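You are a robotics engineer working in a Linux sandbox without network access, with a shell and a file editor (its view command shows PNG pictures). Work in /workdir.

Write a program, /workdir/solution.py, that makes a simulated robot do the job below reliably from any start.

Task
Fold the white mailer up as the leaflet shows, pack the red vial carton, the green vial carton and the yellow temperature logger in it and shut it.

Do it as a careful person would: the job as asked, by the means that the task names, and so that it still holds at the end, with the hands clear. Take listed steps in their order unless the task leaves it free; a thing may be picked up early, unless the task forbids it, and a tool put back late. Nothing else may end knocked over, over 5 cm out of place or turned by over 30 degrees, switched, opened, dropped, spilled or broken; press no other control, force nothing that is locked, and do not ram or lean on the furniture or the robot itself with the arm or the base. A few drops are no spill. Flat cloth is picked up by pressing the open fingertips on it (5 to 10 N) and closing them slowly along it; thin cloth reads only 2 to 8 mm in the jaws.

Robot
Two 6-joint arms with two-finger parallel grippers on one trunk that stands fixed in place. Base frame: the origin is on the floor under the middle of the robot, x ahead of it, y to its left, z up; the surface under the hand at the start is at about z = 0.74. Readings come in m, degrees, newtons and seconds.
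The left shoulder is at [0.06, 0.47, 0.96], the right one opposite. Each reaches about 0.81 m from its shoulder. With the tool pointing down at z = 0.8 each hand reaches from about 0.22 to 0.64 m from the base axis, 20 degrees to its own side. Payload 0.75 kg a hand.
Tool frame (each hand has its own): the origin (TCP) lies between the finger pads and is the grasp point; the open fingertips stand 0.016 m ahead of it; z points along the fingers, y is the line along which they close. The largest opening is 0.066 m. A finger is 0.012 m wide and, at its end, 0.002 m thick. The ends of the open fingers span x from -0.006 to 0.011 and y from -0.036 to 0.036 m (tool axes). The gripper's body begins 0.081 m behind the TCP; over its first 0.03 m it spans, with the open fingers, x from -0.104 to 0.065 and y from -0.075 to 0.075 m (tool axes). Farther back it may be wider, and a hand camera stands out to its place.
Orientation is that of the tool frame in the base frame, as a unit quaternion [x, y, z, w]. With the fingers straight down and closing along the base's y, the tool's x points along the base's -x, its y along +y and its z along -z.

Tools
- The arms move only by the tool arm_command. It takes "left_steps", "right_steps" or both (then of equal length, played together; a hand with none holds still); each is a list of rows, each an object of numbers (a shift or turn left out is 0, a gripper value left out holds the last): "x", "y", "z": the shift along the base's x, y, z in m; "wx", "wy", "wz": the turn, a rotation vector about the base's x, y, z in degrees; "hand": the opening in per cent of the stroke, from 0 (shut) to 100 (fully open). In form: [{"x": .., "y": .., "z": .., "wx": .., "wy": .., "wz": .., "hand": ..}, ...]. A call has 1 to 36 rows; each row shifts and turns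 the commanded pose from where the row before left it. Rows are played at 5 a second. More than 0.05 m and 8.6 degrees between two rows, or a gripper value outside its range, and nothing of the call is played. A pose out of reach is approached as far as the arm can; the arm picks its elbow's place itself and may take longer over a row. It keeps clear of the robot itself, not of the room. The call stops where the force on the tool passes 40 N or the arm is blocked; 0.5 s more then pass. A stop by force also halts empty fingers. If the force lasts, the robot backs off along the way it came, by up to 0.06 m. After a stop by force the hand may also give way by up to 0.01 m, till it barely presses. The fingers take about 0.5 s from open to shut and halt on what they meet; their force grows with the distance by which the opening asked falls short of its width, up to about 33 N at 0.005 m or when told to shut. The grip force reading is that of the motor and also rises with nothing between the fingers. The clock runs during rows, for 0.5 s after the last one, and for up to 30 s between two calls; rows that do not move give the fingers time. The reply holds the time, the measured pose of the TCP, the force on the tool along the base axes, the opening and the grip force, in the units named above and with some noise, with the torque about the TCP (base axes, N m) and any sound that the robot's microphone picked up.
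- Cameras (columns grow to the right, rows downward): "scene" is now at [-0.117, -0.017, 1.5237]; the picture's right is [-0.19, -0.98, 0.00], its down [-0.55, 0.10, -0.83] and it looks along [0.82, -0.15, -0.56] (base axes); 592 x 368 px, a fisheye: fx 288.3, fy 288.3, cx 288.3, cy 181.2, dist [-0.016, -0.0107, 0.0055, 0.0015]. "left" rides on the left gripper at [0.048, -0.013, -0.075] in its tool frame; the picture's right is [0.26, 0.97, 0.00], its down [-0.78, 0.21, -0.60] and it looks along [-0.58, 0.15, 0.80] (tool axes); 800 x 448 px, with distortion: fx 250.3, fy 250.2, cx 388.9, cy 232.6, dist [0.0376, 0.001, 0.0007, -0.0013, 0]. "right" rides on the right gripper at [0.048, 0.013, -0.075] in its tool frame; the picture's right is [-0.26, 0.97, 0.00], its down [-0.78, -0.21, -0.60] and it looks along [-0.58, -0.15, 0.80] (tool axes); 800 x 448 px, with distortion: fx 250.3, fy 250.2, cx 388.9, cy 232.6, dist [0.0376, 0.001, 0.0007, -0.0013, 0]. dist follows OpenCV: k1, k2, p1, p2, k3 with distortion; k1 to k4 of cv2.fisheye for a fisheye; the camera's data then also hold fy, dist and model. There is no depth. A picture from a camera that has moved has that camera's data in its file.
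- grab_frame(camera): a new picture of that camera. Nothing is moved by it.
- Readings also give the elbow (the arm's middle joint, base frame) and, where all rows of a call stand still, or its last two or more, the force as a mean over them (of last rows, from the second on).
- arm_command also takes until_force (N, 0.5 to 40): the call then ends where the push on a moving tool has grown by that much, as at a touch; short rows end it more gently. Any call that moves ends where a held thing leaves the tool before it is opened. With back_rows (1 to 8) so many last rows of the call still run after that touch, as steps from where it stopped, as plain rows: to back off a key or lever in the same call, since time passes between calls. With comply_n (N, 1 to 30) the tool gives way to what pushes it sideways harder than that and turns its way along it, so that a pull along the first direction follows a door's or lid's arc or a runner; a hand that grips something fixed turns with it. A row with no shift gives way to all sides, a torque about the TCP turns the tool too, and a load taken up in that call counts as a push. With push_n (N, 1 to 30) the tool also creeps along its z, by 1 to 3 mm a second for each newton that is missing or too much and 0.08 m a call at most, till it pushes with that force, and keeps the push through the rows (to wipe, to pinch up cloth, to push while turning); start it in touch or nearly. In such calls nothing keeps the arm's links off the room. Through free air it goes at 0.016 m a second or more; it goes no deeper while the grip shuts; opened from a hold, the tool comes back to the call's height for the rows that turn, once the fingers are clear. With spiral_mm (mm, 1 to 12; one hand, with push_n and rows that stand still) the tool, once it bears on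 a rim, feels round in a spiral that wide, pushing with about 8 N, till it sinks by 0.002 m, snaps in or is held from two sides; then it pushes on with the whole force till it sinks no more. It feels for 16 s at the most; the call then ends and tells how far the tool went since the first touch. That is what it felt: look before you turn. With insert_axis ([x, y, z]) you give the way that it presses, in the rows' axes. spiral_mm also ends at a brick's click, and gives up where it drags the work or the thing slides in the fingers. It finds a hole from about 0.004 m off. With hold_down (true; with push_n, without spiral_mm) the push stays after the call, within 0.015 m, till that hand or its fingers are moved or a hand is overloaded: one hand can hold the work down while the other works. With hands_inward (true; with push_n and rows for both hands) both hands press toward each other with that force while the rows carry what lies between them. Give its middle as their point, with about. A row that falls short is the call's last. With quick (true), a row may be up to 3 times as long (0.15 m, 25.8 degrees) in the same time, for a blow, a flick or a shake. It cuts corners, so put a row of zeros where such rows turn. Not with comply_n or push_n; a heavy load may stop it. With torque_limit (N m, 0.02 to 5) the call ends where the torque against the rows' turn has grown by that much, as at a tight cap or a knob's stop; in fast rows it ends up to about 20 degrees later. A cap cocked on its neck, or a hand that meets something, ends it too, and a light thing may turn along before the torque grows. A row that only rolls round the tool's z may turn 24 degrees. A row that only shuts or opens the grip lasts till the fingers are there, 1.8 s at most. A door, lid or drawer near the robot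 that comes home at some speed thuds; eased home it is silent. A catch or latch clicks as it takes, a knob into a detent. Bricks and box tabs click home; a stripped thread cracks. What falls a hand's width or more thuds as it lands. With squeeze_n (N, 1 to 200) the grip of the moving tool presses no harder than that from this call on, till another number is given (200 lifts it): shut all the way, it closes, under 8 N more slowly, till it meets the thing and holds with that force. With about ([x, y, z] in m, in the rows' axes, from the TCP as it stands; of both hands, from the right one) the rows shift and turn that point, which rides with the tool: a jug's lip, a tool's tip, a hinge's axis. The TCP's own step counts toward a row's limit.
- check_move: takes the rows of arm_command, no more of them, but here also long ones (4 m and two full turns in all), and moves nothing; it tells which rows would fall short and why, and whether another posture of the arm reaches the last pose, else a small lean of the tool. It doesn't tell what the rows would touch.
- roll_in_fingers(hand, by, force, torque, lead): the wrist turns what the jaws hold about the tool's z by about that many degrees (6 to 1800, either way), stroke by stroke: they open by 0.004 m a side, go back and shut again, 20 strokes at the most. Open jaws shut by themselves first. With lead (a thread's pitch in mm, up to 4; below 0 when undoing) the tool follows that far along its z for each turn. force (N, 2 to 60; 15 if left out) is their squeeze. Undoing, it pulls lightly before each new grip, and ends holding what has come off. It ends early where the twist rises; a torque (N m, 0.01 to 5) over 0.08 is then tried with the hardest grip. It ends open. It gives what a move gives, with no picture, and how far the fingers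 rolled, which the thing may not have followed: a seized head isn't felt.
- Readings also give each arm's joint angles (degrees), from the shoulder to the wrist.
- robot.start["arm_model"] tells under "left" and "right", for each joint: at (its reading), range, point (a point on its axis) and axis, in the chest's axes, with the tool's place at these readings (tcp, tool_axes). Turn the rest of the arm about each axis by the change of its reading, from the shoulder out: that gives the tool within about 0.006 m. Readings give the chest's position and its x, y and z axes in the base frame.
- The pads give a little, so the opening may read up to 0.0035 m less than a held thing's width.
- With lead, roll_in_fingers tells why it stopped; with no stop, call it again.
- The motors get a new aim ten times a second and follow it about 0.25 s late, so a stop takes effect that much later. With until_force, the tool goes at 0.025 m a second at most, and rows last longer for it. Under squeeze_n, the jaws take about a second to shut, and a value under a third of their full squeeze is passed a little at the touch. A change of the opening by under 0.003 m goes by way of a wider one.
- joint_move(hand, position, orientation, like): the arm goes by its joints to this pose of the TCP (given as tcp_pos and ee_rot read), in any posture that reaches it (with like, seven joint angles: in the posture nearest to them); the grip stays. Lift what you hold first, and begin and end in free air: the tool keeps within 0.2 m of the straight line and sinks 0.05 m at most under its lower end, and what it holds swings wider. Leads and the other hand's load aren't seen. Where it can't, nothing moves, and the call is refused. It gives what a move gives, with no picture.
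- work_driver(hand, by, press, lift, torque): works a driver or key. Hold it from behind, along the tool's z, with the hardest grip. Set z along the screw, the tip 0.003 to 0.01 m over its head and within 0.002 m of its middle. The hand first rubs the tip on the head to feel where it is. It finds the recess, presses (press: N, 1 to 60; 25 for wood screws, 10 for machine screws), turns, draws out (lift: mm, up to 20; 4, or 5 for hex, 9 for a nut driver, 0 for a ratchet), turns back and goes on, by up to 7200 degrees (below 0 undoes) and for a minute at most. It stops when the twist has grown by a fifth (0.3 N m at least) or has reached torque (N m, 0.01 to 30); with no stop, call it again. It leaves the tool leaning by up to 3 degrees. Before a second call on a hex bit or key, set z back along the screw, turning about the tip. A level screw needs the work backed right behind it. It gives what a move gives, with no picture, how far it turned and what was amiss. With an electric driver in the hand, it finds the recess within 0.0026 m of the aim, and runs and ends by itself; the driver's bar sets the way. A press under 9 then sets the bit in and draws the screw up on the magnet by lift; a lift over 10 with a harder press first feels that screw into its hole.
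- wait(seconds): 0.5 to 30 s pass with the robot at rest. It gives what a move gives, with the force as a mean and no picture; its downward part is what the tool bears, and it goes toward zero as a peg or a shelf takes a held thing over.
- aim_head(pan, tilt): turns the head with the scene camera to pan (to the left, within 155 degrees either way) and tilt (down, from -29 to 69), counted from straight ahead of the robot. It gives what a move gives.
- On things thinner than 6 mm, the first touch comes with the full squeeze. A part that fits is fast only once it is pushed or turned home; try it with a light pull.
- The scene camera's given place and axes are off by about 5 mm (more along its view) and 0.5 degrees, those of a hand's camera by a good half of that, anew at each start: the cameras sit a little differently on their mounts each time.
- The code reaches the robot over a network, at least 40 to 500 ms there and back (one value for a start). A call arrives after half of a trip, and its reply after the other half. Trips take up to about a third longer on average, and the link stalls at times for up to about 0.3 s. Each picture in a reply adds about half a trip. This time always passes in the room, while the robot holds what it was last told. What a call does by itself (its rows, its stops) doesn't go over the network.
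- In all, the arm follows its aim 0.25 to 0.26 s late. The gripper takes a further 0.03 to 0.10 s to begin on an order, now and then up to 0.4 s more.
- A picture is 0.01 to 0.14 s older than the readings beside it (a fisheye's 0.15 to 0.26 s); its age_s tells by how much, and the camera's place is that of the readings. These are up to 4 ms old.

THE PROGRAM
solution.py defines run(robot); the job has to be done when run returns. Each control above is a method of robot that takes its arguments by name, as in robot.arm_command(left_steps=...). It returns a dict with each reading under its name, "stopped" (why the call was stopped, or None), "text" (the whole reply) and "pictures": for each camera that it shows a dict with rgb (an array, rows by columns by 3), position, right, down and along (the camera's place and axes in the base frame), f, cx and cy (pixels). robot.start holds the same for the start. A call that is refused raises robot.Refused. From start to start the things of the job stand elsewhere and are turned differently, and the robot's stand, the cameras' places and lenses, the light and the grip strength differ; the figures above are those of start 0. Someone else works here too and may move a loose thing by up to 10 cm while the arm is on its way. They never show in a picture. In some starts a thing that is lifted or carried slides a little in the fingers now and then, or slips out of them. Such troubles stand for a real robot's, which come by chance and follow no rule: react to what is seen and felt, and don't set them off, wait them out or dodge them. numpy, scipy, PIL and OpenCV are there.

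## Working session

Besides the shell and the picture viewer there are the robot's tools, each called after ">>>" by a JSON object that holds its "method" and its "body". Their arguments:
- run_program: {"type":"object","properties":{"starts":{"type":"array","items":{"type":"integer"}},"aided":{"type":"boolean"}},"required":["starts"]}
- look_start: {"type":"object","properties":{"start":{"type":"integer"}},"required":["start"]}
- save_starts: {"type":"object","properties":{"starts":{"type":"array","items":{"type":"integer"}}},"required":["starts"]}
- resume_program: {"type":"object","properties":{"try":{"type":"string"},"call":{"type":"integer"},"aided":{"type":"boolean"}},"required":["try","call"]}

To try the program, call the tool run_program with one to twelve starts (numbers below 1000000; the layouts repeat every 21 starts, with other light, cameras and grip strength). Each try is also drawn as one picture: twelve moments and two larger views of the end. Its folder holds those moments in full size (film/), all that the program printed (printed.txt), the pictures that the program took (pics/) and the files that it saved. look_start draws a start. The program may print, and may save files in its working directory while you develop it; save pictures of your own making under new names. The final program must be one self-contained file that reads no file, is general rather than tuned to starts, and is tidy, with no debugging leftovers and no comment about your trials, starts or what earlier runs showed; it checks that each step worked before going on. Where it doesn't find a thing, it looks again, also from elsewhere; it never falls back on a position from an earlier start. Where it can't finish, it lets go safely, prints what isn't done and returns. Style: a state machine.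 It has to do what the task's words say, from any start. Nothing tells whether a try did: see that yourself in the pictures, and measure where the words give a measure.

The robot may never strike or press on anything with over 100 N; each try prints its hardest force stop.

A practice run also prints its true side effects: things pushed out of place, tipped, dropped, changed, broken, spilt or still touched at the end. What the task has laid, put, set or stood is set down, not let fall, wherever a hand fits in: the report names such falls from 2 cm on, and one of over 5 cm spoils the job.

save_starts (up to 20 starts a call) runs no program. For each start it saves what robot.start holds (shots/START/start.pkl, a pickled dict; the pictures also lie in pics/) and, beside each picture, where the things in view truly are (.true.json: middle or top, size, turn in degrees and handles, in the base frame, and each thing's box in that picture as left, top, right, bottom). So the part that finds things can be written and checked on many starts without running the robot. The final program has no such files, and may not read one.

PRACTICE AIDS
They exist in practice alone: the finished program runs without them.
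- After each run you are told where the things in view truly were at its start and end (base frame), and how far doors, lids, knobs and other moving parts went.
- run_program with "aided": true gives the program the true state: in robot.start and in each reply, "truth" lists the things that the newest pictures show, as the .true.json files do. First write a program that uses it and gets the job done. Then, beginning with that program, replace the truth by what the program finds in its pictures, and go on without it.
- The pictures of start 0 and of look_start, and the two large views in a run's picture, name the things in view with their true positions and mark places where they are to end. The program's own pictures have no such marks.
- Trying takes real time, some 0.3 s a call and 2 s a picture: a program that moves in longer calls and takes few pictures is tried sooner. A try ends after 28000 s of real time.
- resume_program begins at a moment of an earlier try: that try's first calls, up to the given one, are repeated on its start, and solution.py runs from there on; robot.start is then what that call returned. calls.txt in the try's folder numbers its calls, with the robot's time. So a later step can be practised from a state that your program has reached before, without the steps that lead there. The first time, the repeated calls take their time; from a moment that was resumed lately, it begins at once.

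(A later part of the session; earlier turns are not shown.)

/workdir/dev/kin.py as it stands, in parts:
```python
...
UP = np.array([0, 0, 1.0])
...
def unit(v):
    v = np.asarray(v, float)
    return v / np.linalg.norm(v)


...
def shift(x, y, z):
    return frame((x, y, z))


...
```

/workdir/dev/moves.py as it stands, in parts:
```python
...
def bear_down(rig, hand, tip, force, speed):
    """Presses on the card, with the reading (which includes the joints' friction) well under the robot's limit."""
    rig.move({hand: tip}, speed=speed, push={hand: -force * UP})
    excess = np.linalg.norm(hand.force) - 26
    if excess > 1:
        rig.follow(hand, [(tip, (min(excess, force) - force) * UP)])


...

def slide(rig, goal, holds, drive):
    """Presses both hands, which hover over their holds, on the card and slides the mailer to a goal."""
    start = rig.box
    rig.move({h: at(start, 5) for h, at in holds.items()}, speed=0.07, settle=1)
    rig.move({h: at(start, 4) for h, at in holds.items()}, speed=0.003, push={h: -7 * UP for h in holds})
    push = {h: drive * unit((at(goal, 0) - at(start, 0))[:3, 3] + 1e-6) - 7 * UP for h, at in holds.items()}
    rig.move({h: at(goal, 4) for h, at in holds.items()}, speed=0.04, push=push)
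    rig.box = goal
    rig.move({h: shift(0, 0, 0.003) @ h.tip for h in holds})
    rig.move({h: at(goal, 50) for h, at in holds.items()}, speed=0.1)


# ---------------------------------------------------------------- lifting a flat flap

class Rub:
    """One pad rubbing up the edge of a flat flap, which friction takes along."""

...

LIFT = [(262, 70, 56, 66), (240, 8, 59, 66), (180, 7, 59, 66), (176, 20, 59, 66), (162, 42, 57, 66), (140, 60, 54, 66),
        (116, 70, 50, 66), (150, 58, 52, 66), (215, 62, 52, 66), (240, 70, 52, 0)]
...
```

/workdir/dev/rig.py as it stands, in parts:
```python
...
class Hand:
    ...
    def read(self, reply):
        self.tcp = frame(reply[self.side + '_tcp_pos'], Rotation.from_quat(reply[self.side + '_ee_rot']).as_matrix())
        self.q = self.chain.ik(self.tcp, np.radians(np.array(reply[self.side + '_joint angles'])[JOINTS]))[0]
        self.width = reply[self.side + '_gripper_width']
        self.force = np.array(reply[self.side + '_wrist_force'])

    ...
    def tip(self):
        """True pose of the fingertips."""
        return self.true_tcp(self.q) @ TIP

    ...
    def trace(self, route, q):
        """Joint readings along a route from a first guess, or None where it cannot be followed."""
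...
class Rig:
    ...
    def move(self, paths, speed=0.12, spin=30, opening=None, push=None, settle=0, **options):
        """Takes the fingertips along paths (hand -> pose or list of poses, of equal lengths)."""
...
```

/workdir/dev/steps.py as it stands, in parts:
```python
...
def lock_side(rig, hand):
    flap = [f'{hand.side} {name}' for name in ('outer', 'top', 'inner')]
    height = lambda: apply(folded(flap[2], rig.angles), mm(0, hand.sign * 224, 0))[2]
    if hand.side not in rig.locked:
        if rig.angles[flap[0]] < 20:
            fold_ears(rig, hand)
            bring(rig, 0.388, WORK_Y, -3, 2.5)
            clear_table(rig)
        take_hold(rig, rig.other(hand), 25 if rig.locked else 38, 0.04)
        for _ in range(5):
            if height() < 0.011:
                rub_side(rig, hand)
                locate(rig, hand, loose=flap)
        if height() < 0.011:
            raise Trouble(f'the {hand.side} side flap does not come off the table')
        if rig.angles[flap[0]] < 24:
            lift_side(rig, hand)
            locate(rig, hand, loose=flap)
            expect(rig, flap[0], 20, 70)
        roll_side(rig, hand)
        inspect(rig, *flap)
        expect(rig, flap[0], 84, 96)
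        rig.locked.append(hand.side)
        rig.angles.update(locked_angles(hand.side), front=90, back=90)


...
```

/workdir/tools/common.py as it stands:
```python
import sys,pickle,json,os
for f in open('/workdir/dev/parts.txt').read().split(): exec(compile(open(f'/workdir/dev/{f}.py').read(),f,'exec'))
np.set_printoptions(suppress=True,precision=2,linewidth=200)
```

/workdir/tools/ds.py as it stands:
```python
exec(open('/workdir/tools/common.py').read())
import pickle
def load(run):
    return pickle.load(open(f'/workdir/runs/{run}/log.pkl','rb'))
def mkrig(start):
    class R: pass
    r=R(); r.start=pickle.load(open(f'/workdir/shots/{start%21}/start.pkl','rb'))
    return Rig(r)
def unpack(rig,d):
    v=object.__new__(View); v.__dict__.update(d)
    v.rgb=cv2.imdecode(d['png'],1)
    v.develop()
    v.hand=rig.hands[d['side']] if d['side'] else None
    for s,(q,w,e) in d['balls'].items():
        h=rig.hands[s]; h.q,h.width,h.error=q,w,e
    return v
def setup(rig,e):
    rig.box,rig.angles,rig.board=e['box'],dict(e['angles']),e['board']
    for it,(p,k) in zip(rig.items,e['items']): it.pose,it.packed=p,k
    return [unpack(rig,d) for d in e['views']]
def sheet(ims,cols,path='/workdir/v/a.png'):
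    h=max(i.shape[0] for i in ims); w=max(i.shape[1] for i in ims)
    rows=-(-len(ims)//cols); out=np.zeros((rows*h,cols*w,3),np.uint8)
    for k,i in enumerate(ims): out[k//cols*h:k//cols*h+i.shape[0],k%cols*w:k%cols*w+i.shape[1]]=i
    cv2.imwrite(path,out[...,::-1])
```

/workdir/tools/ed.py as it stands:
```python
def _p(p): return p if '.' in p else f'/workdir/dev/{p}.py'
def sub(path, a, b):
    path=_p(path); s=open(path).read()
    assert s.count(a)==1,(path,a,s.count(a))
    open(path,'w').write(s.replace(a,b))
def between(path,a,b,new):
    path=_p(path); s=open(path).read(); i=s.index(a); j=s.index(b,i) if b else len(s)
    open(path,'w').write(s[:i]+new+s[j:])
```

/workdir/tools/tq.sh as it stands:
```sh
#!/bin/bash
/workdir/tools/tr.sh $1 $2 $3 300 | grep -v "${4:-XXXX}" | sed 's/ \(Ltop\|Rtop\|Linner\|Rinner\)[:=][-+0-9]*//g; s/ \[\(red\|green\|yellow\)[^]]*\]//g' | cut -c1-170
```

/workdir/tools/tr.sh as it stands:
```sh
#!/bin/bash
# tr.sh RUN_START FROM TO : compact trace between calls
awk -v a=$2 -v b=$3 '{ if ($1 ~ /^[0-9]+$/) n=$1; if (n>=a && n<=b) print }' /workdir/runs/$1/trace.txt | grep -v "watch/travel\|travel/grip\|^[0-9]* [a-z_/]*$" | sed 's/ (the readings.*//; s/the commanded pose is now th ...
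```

```bash
cd /workdir; tools/tr.sh 089_start26 459 467 300 | cut -c1-260; python3 - <<'E'
exec(open('/workdir/tools/ds.py').read())
D=load('089_start26'); L=D['log']; rig=mkrig(26)
print({k:np.round(np.degrees(v),2) if v.size<8 else np.round(v,3) for k,v in D['errors'].items()})
e=L[36]; vs=setup(rig,e)
print({n:(t['centre'],t.get('yaw')) for n,t in e['truth'].items() if 'carton' in n})
ims=[cv2.resize(v.rgb[60:330,60:540],(800,448)) if v.side is None else v.rgb[::-1,::-1] for v in vs]
sheet(ims,2)
for s in (12,13,14,15,16,17,18,19,20,26,30,31):
    t=open(f'runs/089_start{s}/trace.txt').read().split('\n')
    print(s,[l.split(' ',2)[2][:46] for l in t if 'rub_side/settle' in l or 'lift_side/settle' in l][-3:])
E
```

```text
459 lock_side/rub_side L -0,193,64 off -0,1,-3 F 10,-10,-3 w66.1 Linner=4 Ltop=5 Louter=6
  #36 q0.95 box 381,-40,-2 moved 0,1,0 Louter=8 Ltop=2 Linner=6 ERR 6,1,0.1 
462 lift_side/travel L -2,242,166 off -2,50,98 F 10,-4,-5 w66.1
463 lift_side/travel L -1,243,98 off 1,1,-68 F 3,-2,4 w66.1
464 lock_side/lift_side L -1,223,36 off -1,0,-0 F -8,3,5 w66.1
465 lift_side/settle L 1,223,36 off 1,-0,-1 F -7,2,6 w66.1
<466> lock_side/lift_side stopped in row 4 (left hand): the force on the tool passed its limit at 40 N
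466 lock_side/lift_side L 3,211,34 off 3,116,-61 F -2,-2,2 w65.1 R 0,-28,4 off 1,-1,-1 F -2,-3,3 w40.0
!! stopped in row 4 (left hand): the force on the tool passed its limit at 40 N
== left side @466 t728
{'left': array([-0.01, -0.01,  0.  ,  0.05, -0.03,  0.05, -0.  , -0.  , -0.  , -0.  , -0.  , -0.  , -0.01, -0.  ]), 'right': array([-0.02,  0.  , -0.  ,  0.05, -0.01, -0.01,  0.  , -0.01, -0.  , -0.  ,  0.  , -0.  , -0.  , -0.  ])}
{'red vial carton': ([0.258, 0.311, 0.756], -179.0), 'green vial carton': ([0.525, 0.312, 0.756], -180.0)}
12 ['L 1,197,4 off 1,-1,-1 F -5,2,-4 w65.5', 'L -0,198,4 off -0,0,-2 F 9,-8,-8 w65.5', 'L 1,222,36 off 1,-1,-0 F -9,2,7 w65.5']
13 ['L 0,198,3 off 0,1,-2 F 8,-8,-4 w65.7', 'L -2,199,3 off -2,1,-2 F 7,-7,-7 w65.7', 'L 1,222,36 off 1,-1,-0 F -8,3,6 w65.7']
14 ['L -0,196,5 off -0,-1,-0 F -10,7,8 w65.7', 'L 1,198,6 off 1,1,0 F 3,-3,-5 w65.7', 'L -0,223,35 off -0,-0,-1 F -3,2,-6 w65.7']
15 ['R 1,-196,6 off 1,1,0 F -9,-6,2 w65.9', 'R 1,-198,5 off 1,-1,-1 F 10,5,-6 w65.9', 'R 1,-222,34 off 1,2,-3 F -8,1,5 w65.9']
16 ['L -1,197,5 off -1,-1,-1 F -8,6,9 w65.8', 'L -0,197,5 off -0,-1,-1 F 7,-6,-2 w65.8', 'L 0,222,36 off 0,-1,-0 F -8,3,6 w65.7']
17 ['L 1,196,4 off 1,-1,-1 F 7,-6,-1 w65.9', 'L -1,197,4 off -1,-0,-1 F 2,-3,-5 w65.9', 'L 0,222,35 off 0,-1,-1 F 7,-4,-8 w65.6']
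18 ['R -0,-195,6 off -0,3,1 F -2,-3,-5 w65.9', 'L -0,197,5 off -0,-1,-0 F -12,10,9 w66.4', 'L 2,220,37 off 2,-3,1 F 7,-2,-7 w66.3 R -3,-26']Traceback (most recent call last):
  File "<stdin>", line 10, in <module>
IndexError: list index out of range
```

View /workdir/v/a.png

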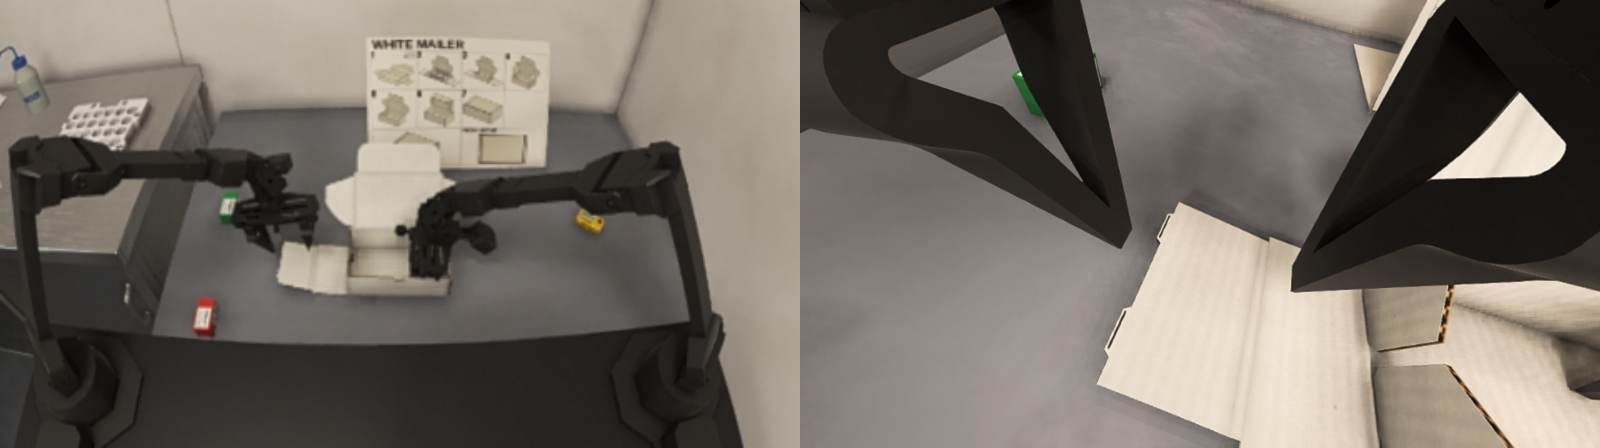

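```bash
cd /workdir; python3 - <<'E'
exec(open('/workdir/tools/ed.py').read())
sub('moves','(240, 8, 59, 66), (180, 7, 59, 66), (176, 20, 59, 66)','(240, 12, 59, 66), (180, 12, 59, 66), (176, 22, 59, 66)')
s=open('dev/steps.py').read().replace('height() < 0.011','height() < 0.016'); open('dev/steps.py','w').write(s)
sub('moves','np.linalg.norm(hand.force) - 26','np.linalg.norm(hand.force) - 24')
between('moves','def slide(','# ---------------------------------------------------------------- lifting a flat','''def slide(rig, goal, holds, drive):
    """Presses both hands, which hover over their holds, on the card and slides the mailer to a goal."""
    start, push = rig.box, {}
    rig.move({h: at(start, 5) for h, at in holds.items()}, speed=0.07, settle=1)
    rig.move({h: at(start, 4) for h, at in holds.items()}, speed=0.003, push={h: -7 * UP for h in holds})
    for hand, at in holds.items():
        way = unit((at(goal, 0) - at(start, 0))[:3, 3] + 1e-6)
        digging = max(0, way @ hand.tip[:3, 2])      # a finger that is pushed the way it points presses harder
        push[hand] = drive * way - max(1, 7 - 6 * digging - max(0, hand.force[2] - 19) / 2) * UP
    rig.move({h: at(goal, 4) for h, at in holds.items()}, speed=0.04, push=push)
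    rig.box = goal
    rig.move({h: shift(0, 0, 0.003) @ h.tip for h in holds})
    rig.move({h: at(goal, 50) for h, at in holds.items()}, speed=0.1)


''')
E
grep -h "bring/slide" runs/089_start*/trace.txt | grep -v "^<" | awk '{print}' | grep -o "^[0-9]* bring/slide L [-0-9,]* off [-0-9,]* F [-0-9,]* w2[45].*" | head -12 | cut -c1-150; sed -n 195,305p dev/rig.py
```

```text
556 bring/slide L -22,75,69 off 0,-1,-1 F -8,7,7 w24.8 R -23,-75,70 off -1,1,-0 F -8,-4,6 w24.5
558 bring/slide L -21,76,69 off 1,-0,-0 F -2,-2,13 w24.8 R -21,-76,69 off 1,-0,-0 F -2,4,13 w24.3 Rtop=83 Rinner=96
559 bring/slide L -44,103,69 off -3,-2,-0 F 9,-13,5 w24.8 R -42,-46,68 off -3,1,-1 F -3,-5,17 w24.2 [white 358,-10,2,-91,0] Rtop=94 Rinner=86
560 bring/slide L -25,75,69 off -0,0,-3 F -1,1,-6 w25.1 R -26,-75,68 off -1,1,-3 F 1,-1,-8 w24.5
561 bring/slide L -21,77,111 off 1,1,-4 F 8,-7,-8 w25.1 R -23,-77,109 off -1,-1,-6 F 7,5,-9 w24.6
878 bring/slide L -11,69,94 off 11,-7,24 F -6,13,26 w24.9 R -22,-78,71 off 0,-2,1 F -8,-4,6 w25.7 [white 337,0,1,-73,0] Rinner=88
880 bring/slide L -11,69,94 off 11,-7,25 F -1,8,33 w24.6 R -20,-77,70 off 2,-1,1 F -1,-6,17 w25.8
881 bring/slide L 17,75,82 off 15,-2,13 F -5,4,25 w24.7 R -18,-78,70 off 5,-5,1 F 9,-6,9 w25.4
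882 bring/slide L -5,78,82 off 2,1,-3 F 5,-3,-9 w25.0 R -16,-80,71 off 1,-0,-2 F -3,-1,-7 w25.6 Rwing=91
883 bring/slide L -21,78,111 off 1,2,-4 F 9,-5,-9 w25.0 R -22,-74,112 off 0,2,-3 F 8,4,-9 w25.6 [white 320,1,1,-70,0] Rwing=94 lid=28 tuck=66
900 bring/slide L -22,79,69 off 0,3,-1 F -3,6,7 w25.1 R -23,-76,68 off -1,-0,-2 F -9,-4,6 w25.3 [white 320,-5,1,-67,0] [red 346,-65,19,-153,0] [yellow
902 bring/slide L -21,76,66 off 1,0,-3 F 1,-2,9 w25.2 R -22,-77,68 off 0,-1,-1 F -2,3,15 w25.3 Lwing=103
        self.heard = ''
        self.random = np.random.default_rng(0)
        self.head = np.eye(4)         # from the scene camera's reported pose to its true one
        self.box = None               # the mailer's pose
        self.angles = dict.fromkeys(CREASES, 0.0)
        self.board = None             # x of the foot of the leaflet
        self.items = [Item('red vial carton', (64, 32, 32), -40, 0, 15, 0.36),
                      Item('green vial carton', (64, 32, 32), 40, 135, 30, 0.25),
                      Item('yellow temperature logger', (60, 36, 18), 0, 54, 20, 0.55)]
        self.locked = []              # the sides whose tabs are in the floor
        self.holder = None            # the hand that stands inside the mailer
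        self.load = None              # the hand that carries a thing, the thing, where it was gripped, how high it goes

    def take(self, reply):
        self.reply = reply
        self.heard += ''.join(re.findall(r'heard: (.*)', reply['text']))
        for hand in self.hands.values():
            hand.read(reply)
        return reply

    def command(self, hand, T, q):
        """Goes to a tool pose by the joints; afterwards the commanded pose is known exactly."""
        self.take(self.robot.joint_move(hand=hand.side, position=T[:3, 3].tolist(),
                                        orientation=Rotation.from_matrix(T[:3, :3]).as_quat().tolist(),
                                        like=np.degrees(np.insert(q, 2, 0)).tolist()))
        hand.command = T

    def resume(self, hand, T):
        """Takes up a commanded pose again after a stop, which has left it at about the measured one."""
        try:
            self.command(hand, T, hand.q)
        except self.robot.Refused:
            hand.command = hand.tcp

    def jump(self, hand, q, halvings=3):
        """Goes straight by the joints to these readings, in halves where the tool would swing wide."""
        path = np.array([hand.chain.fk(p)[:3, 3] for p in np.linspace(hand.q, q, 9)])
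        swing = np.linalg.norm(path - np.linspace(path[0], path[-1], 9), axis=1).max()
        whole = not halvings or (swing < 0.12 and path[:, 2].min() > min(path[0, 2], path[-1, 2]) - 0.025)
        if whole:
            try:
                self.command(hand, hand.chain.fk(q), q)
            except self.robot.Refused as refusal:
                if not halvings:
                    raise Trouble(f'the {hand.side} arm cannot go there ({refusal})')
                whole = False
        if not whole:
            middles = [hand.q + t * (q - hand.q) for t in (0.5, 0.4, 0.6, 0.3, 0.7)]
            self.jump(hand, max(middles, key=lambda p: min(abs(p[4]), 0.25)), halvings - 1)
            return self.jump(hand, q, halvings - 1)
        if self.reply['stopped'] or np.abs(q - hand.q).max() > 0.5 or gap(hand.tcp, hand.command)[0] > 0.06:
            hand.stopped()
            hand.bumps = hand.bumps[-1:] + [hand.q]
            raise Trouble(f'the {hand.side} arm did not arrive')
        hand.goal, hand.lead, hand.push = hand.q, q - hand.q, np.zeros(3)

    def other(self, hand):
        return self.right if hand is self.left else self.left

    def obstacles(self):
        """Points on everything that stands on the table."""
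        board = np.stack(np.meshgrid(self.board, np.arange(-0.33, 0.22, 0.03), np.arange(0, 0.3, 0.03)), -1).reshape(-1, 3)
        return np.vstack([apply(self.box @ folded(name, self.angles), GRIDS[name]) for name in PANELS]
                         + [item.points() for item in self.items if item.pose is not None]
                         + [board + np.outer(board[:, 2], (0.2, 0, 0)) + TABLE * UP])

    def way_to(self, hand, goal, margin):
        """Joint readings to pass on a way to a goal that keeps a margin to everything; or None."""
        things, (others, sizes) = cKDTree(self.obstacles()), self.other(hand).balls(self.other(hand).q)

        def clearance(q):
            centres, radii = hand.balls(q)
            arm = (np.linalg.norm(centres[:, None] - others, axis=2) - sizes).min(1)
            return min((np.min([things.query(centres)[0], centres[:, 2] - TABLE, arm], 0) - radii).min(),
                       room_for(centres, radii) + 0.015, *(0.12 * np.abs(q - bump).max() for bump in hand.bumps))

        ends = {tuple(q): clearance(q) for q in (hand.q, goal)}

        def free(a, b):
            for q in np.linspace(a, b, int(np.abs(b - a).max() / 0.04) + 3)[1:]:
                near_end = min(room - 0.002 + 1.7 * margin * np.abs(q - end).max() for end, room in ends.items())
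                if clearance(q) < min(margin, near_end):
                    return False
            return True

        def near(q):
            moved = [shift(0, hand.sign * out, up) @ hand.chain.fk(q) @ shift(0, 0, -back)
                     for up, back, out in product((0, 0.08, 0.16, 0.24), (0, 0.1), (0, 0.1))]
            vias = [hand.chain.ik(T, q)[0] for T in moved[1:]] + [np.r_[PARKED, q[3:]]]
            vias += [np.clip(q + self.random.normal(0, 0.3, 6), *hand.chain.limits.T) for _ in range(15)]
            return [q] + [via for via in vias if free(q, via)]

        def length(way):
            return 0.3 * len(way) + np.abs(np.diff([hand.q, *way, goal], axis=0) * (2, 2, 2, 1, 1, 1)).max(1).sum()

        if free(hand.q, goal):
            return [goal]
        ways = [[a, *via, b] for a, b in product(near(hand.q), near(goal))
                for via in ([], [np.r_[PARKED, a[3:]], np.r_[PARKED, b[3:]]])]
        for way in sorted(ways, key=length):
            if all(free(a, b) for a, b in zip(way, way[1:])):
                return [b for a, b in zip([hand.q, *way], [*way, goal]) if np.abs(a - b).max() > 1e-3]
        return None

    def go(self, hand, goal):
        ways = (self.way_to(hand, goal, margin) for margin in (0.035, 0.025, 0.015, 0.008))
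        way = next(filter(None, ways), None)
        if way is None:
            raise Trouble(f'the {hand.side} hand finds no free way')
        for q in way:
            self.jump(hand, q)
```

```bash
cd /workdir; tools/tq.sh 089_start15 752 862 "travel\|watch\|back_off" | head -75; echo; tools/tq.sh 089_start20 873 910 "travel\|watch\|back_off"
```

```text
752 shut/let_go L 74,55,100 off -1,1,-10 F 16,-9,-6 w0.2 R -48,9,122 off 3,-1,-1 F 2,3,-7 w55.4
  #63 q0.96 box 358,-10,-2 moved -13,-2,-0 lid=66 tuck=115 ERR 5,-1,0.3 tuck:+10
!! the lid panel stands at 66 degrees
== shut @761 t1034
  #64 q0.96 box 358,-10,-2 moved -0,0,0 lid=66 tuck=115 Louter=88 Lwing=91 Router=90 Rwing=114 ERR 5,-0,0.3 Rwing:+24 tuck:+10
772 shut/catch_tuck R -34,21,98 off -1,1,-0 F -1,1,6 w55.2 lid=60 tuck=93
773 catch_tuck/settle R -33,20,97 off 0,-0,-1 F 1,3,4 w55.1 tuck=90
774 shut/catch_tuck R -32,19,94 off 1,-1,1 F -1,1,3 w55.1 lid=61
775 shut/catch_tuck R -29,21,92 off -0,2,6 F -10,-7,10 w44.5 lid=65
  #65 q0.94 box 374,-7,-4 moved 16,4,-2 lid=67 tuck=87 ERR 5,-0,-0.1 Rwing:+24
781 shut/back_up L 66,24,39 off -2,-0,-3 F -7,4,3 w0.0
782 back_up/settle L 67,26,40 off -1,2,-2 F -14,7,5 w0.0 R -45,16,92 off 1,3,7 F -6,-4,8 w44.5
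783 back_up/settle L 69,25,41 off 1,1,-1 F -9,5,4 w0.0
784 shut/back_up L 62,25,36 off 2,1,-6 F 18,-10,-6 w0.0 R -45,17,92 off 1,3,6 F -6,-3,8 w44.6
785 shut/seat_lid L 66,29,36 off 6,5,-6 F 17,-5,-7 w0.0 R -35,17,90 off -9,6,4 F -2,4,-1 w41.7 [white 375,-3,2,-92,0] back=91 tuck=98
786 shut/seat_lid L 60,23,36 off 0,-1,-6 F 11,-8,-5 w0.0 R -39,17,92 off 12,7,29 F -6,-14,23 w57.2 [white 369,2,1,-92,0] Lwing=88 tuck=75
787 shut/seat_lid R -46,11,123 off 5,1,0 F 6,7,-5 w55.8 [white 361,-4,1,-92,0] lid=47 tuck=72
788 shut/let_go R -46,10,123 off 5,1,0 F 6,6,-6 w55.8
789 shut/let_go L 74,54,95 off -1,0,-15 F 0,-1,-5 w0.0
  #66 q0.93 box 504,-118,21 moved 138,-101,26 lid=32 tuck=68 ERR 5,-2,-0.0
!! the lid panel stands at 32 degrees
== shut @798 t1087
  #67 q0.94 box 504,-118,21 moved 0,-0,0 lid=32 tuck=67 Louter=90 Lwing=88 Router=89 Rwing=89 ERR 6,-2,0.1
  #68 q0.78 box 507,-120,23 moved 2,-3,2  ERR 4,-10,0.3 Rwing:-12 Lwing:-21
816 bring/slide L -23,75,72 off -1,-1,2 F -6,8,9 w25.4 R -24,-75,72 off -2,1,2 F -17,-5,10 w25.2 Rwing=97 Lwing=105
817 slide/settle L -22,75,71 off -0,-1,1 F -1,-0,6 w25.1 R -20,-74,72 off 2,2,2 F -21,-5,13 w25.2 [white 502,-112,1,-67,0]
818 bring/slide L -22,75,71 off 0,-1,2 F -4,4,17 w25.4 R -20,-74,71 off 2,2,2 F -2,3,23 w25.2 Rwing=98
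819 bring/slide L -85,237,66 off -7,1,-3 F 8,-16,2 w24.9 R -141,100,70 off -4,4,1 F 9,8,6 w24.6 [white 356,-4,2,-90,0] Lwing=101
820 bring/slide L -31,75,66 off -2,1,-3 F 7,-3,-8 w25.5 R -28,-74,70 off -1,0,-3 F 1,-2,-6 w25.3 Rwing=96 Lwing=99
821 bring/slide L -23,77,111 off -1,1,-4 F 6,-5,-8 w25.5 R -23,-76,111 off -1,0,-4 F 8,6,-8 w25.2 [white 362,-7,2,-89,0] Lwing=96
  #69 q0.76 box 370,-7,3 moved 5,3,3  ERR 5,1,0.2
836 shut/catch_tuck R -4,2,151 off -0,-1,-2 F 3,2,4 w62.0 lid=26
837 catch_tuck/settle R -4,3,151 off -0,-0,-3 F -1,-1,-6 w62.3
838 shut/catch_tuck R -4,3,147 off -0,-0,-2 F -3,-2,2 w62.5 lid=29
839 shut/catch_tuck R -2,13,126 off 1,2,-1 F -5,-6,5 w40.8 [white 378,-6,1,-89,0] lid=58
  #70 q0.95 box 383,-6,1 moved 13,-0,-2 lid=61 tuck=65 ERR 5,-0,0.1
!! the tuck panel stands at 65 degrees
== shut @841 t1148
  #71 q0.95 box 385,-11,3 moved 2,-5,1 lid=31 tuck=65 Louter=87 Lwing=84 Router=90 Rwing=87 ERR 6,-1,0.1 Lwing:-6
855 shut/catch_tuck R -1,3,155 off -0,1,-1 F 1,2,4 w62.7
856 catch_tuck/settle R -2,2,154 off -1,0,-2 F 1,3,4 w62.7
857 shut/catch_tuck R -1,0,150 off 0,-1,-2 F -0,0,4 w62.7
858 shut/catch_tuck L -9,263,207 off 0,0,1 F 2,0,-1 w65.5 R -2,13,130 off -0,2,1 F -5,-4,5 w40.6 [white 402,-8,1,-87,0] lid=49 tuck=70
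  #72 q0.95 box 407,-9,3 moved 23,1,0 lid=51 tuck=68 ERR 5,-1,-0.1 Lwing:-6
!! the tuck panel stands at 68 degrees
== shut @860 t1174

  #73 q0.94 box 356,-14,0 moved -0,0,0 lid=67 tuck=104 Louter=88 Lwing=88 Router=90 Rwing=103 ERR -3,-1,0.3 Rwing:+13
883 shut/catch_tuck R -35,19,97 off 1,-1,-1 F 0,3,4 w56.8
884 catch_tuck/settle L 13,264,201 off 0,0,1 F -0,-0,-2 w65.9 R -38,18,95 off -2,-1,-3 F 6,6,-5 w56.8
885 shut/catch_tuck R -37,18,93 off -1,-1,-1 F 0,-1,5 w56.8
886 shut/catch_tuck R -30,19,87 off -0,1,3 F -8,-6,9 w44.2
  #74 q0.95 box 364,-9,5 moved 8,4,4 lid=68 tuck=110 ERR -3,-0,0.2 Rwing:+13
892 shut/back_up L 68,24,38 off 0,-0,-4 F 6,-2,3 w0.0
893 back_up/settle L 66,25,38 off -2,1,-4 F 12,-7,-6 w0.0
894 back_up/settle L 66,25,37 off -2,1,-5 F 10,-6,-7 w0.0
895 shut/back_up L 58,26,30 off -2,2,-12 F 17,-9,-10 w0.0
896 shut/seat_lid L 58,25,31 off -2,1,-11 F 15,-8,-8 w0.0 R -29,15,87 off -2,3,1 F 4,9,-4 w39.2 tuck=114
897 shut/seat_lid R -50,10,65 off 1,0,2 F -6,-7,8 w55.5 Lwing=89 tuck=91 lid=89 front=89
898 shut/seat_lid L 58,25,32 off -2,1,-10 F 11,-7,-7 w0.0 R -49,7,117 off 2,-2,-6 F 1,2,-6 w55.2 tuck=89 lid=91
899 shut/let_go R -49,8,118 off 2,-2,-5 F 0,2,-7 w55.2
900 shut/let_go L 74,56,99 off -1,2,-11 F 15,-9,-6 w0.0 R -49,8,119 off 2,-2,-4 F 2,3,-6 w55.2
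  #75 q0.88 box 364,-18,3 moved -0,-9,-1 lid=86 tuck=81 ERR -3,-1,0.1 tuck:-7 lid:-5 Rwing:+14
```

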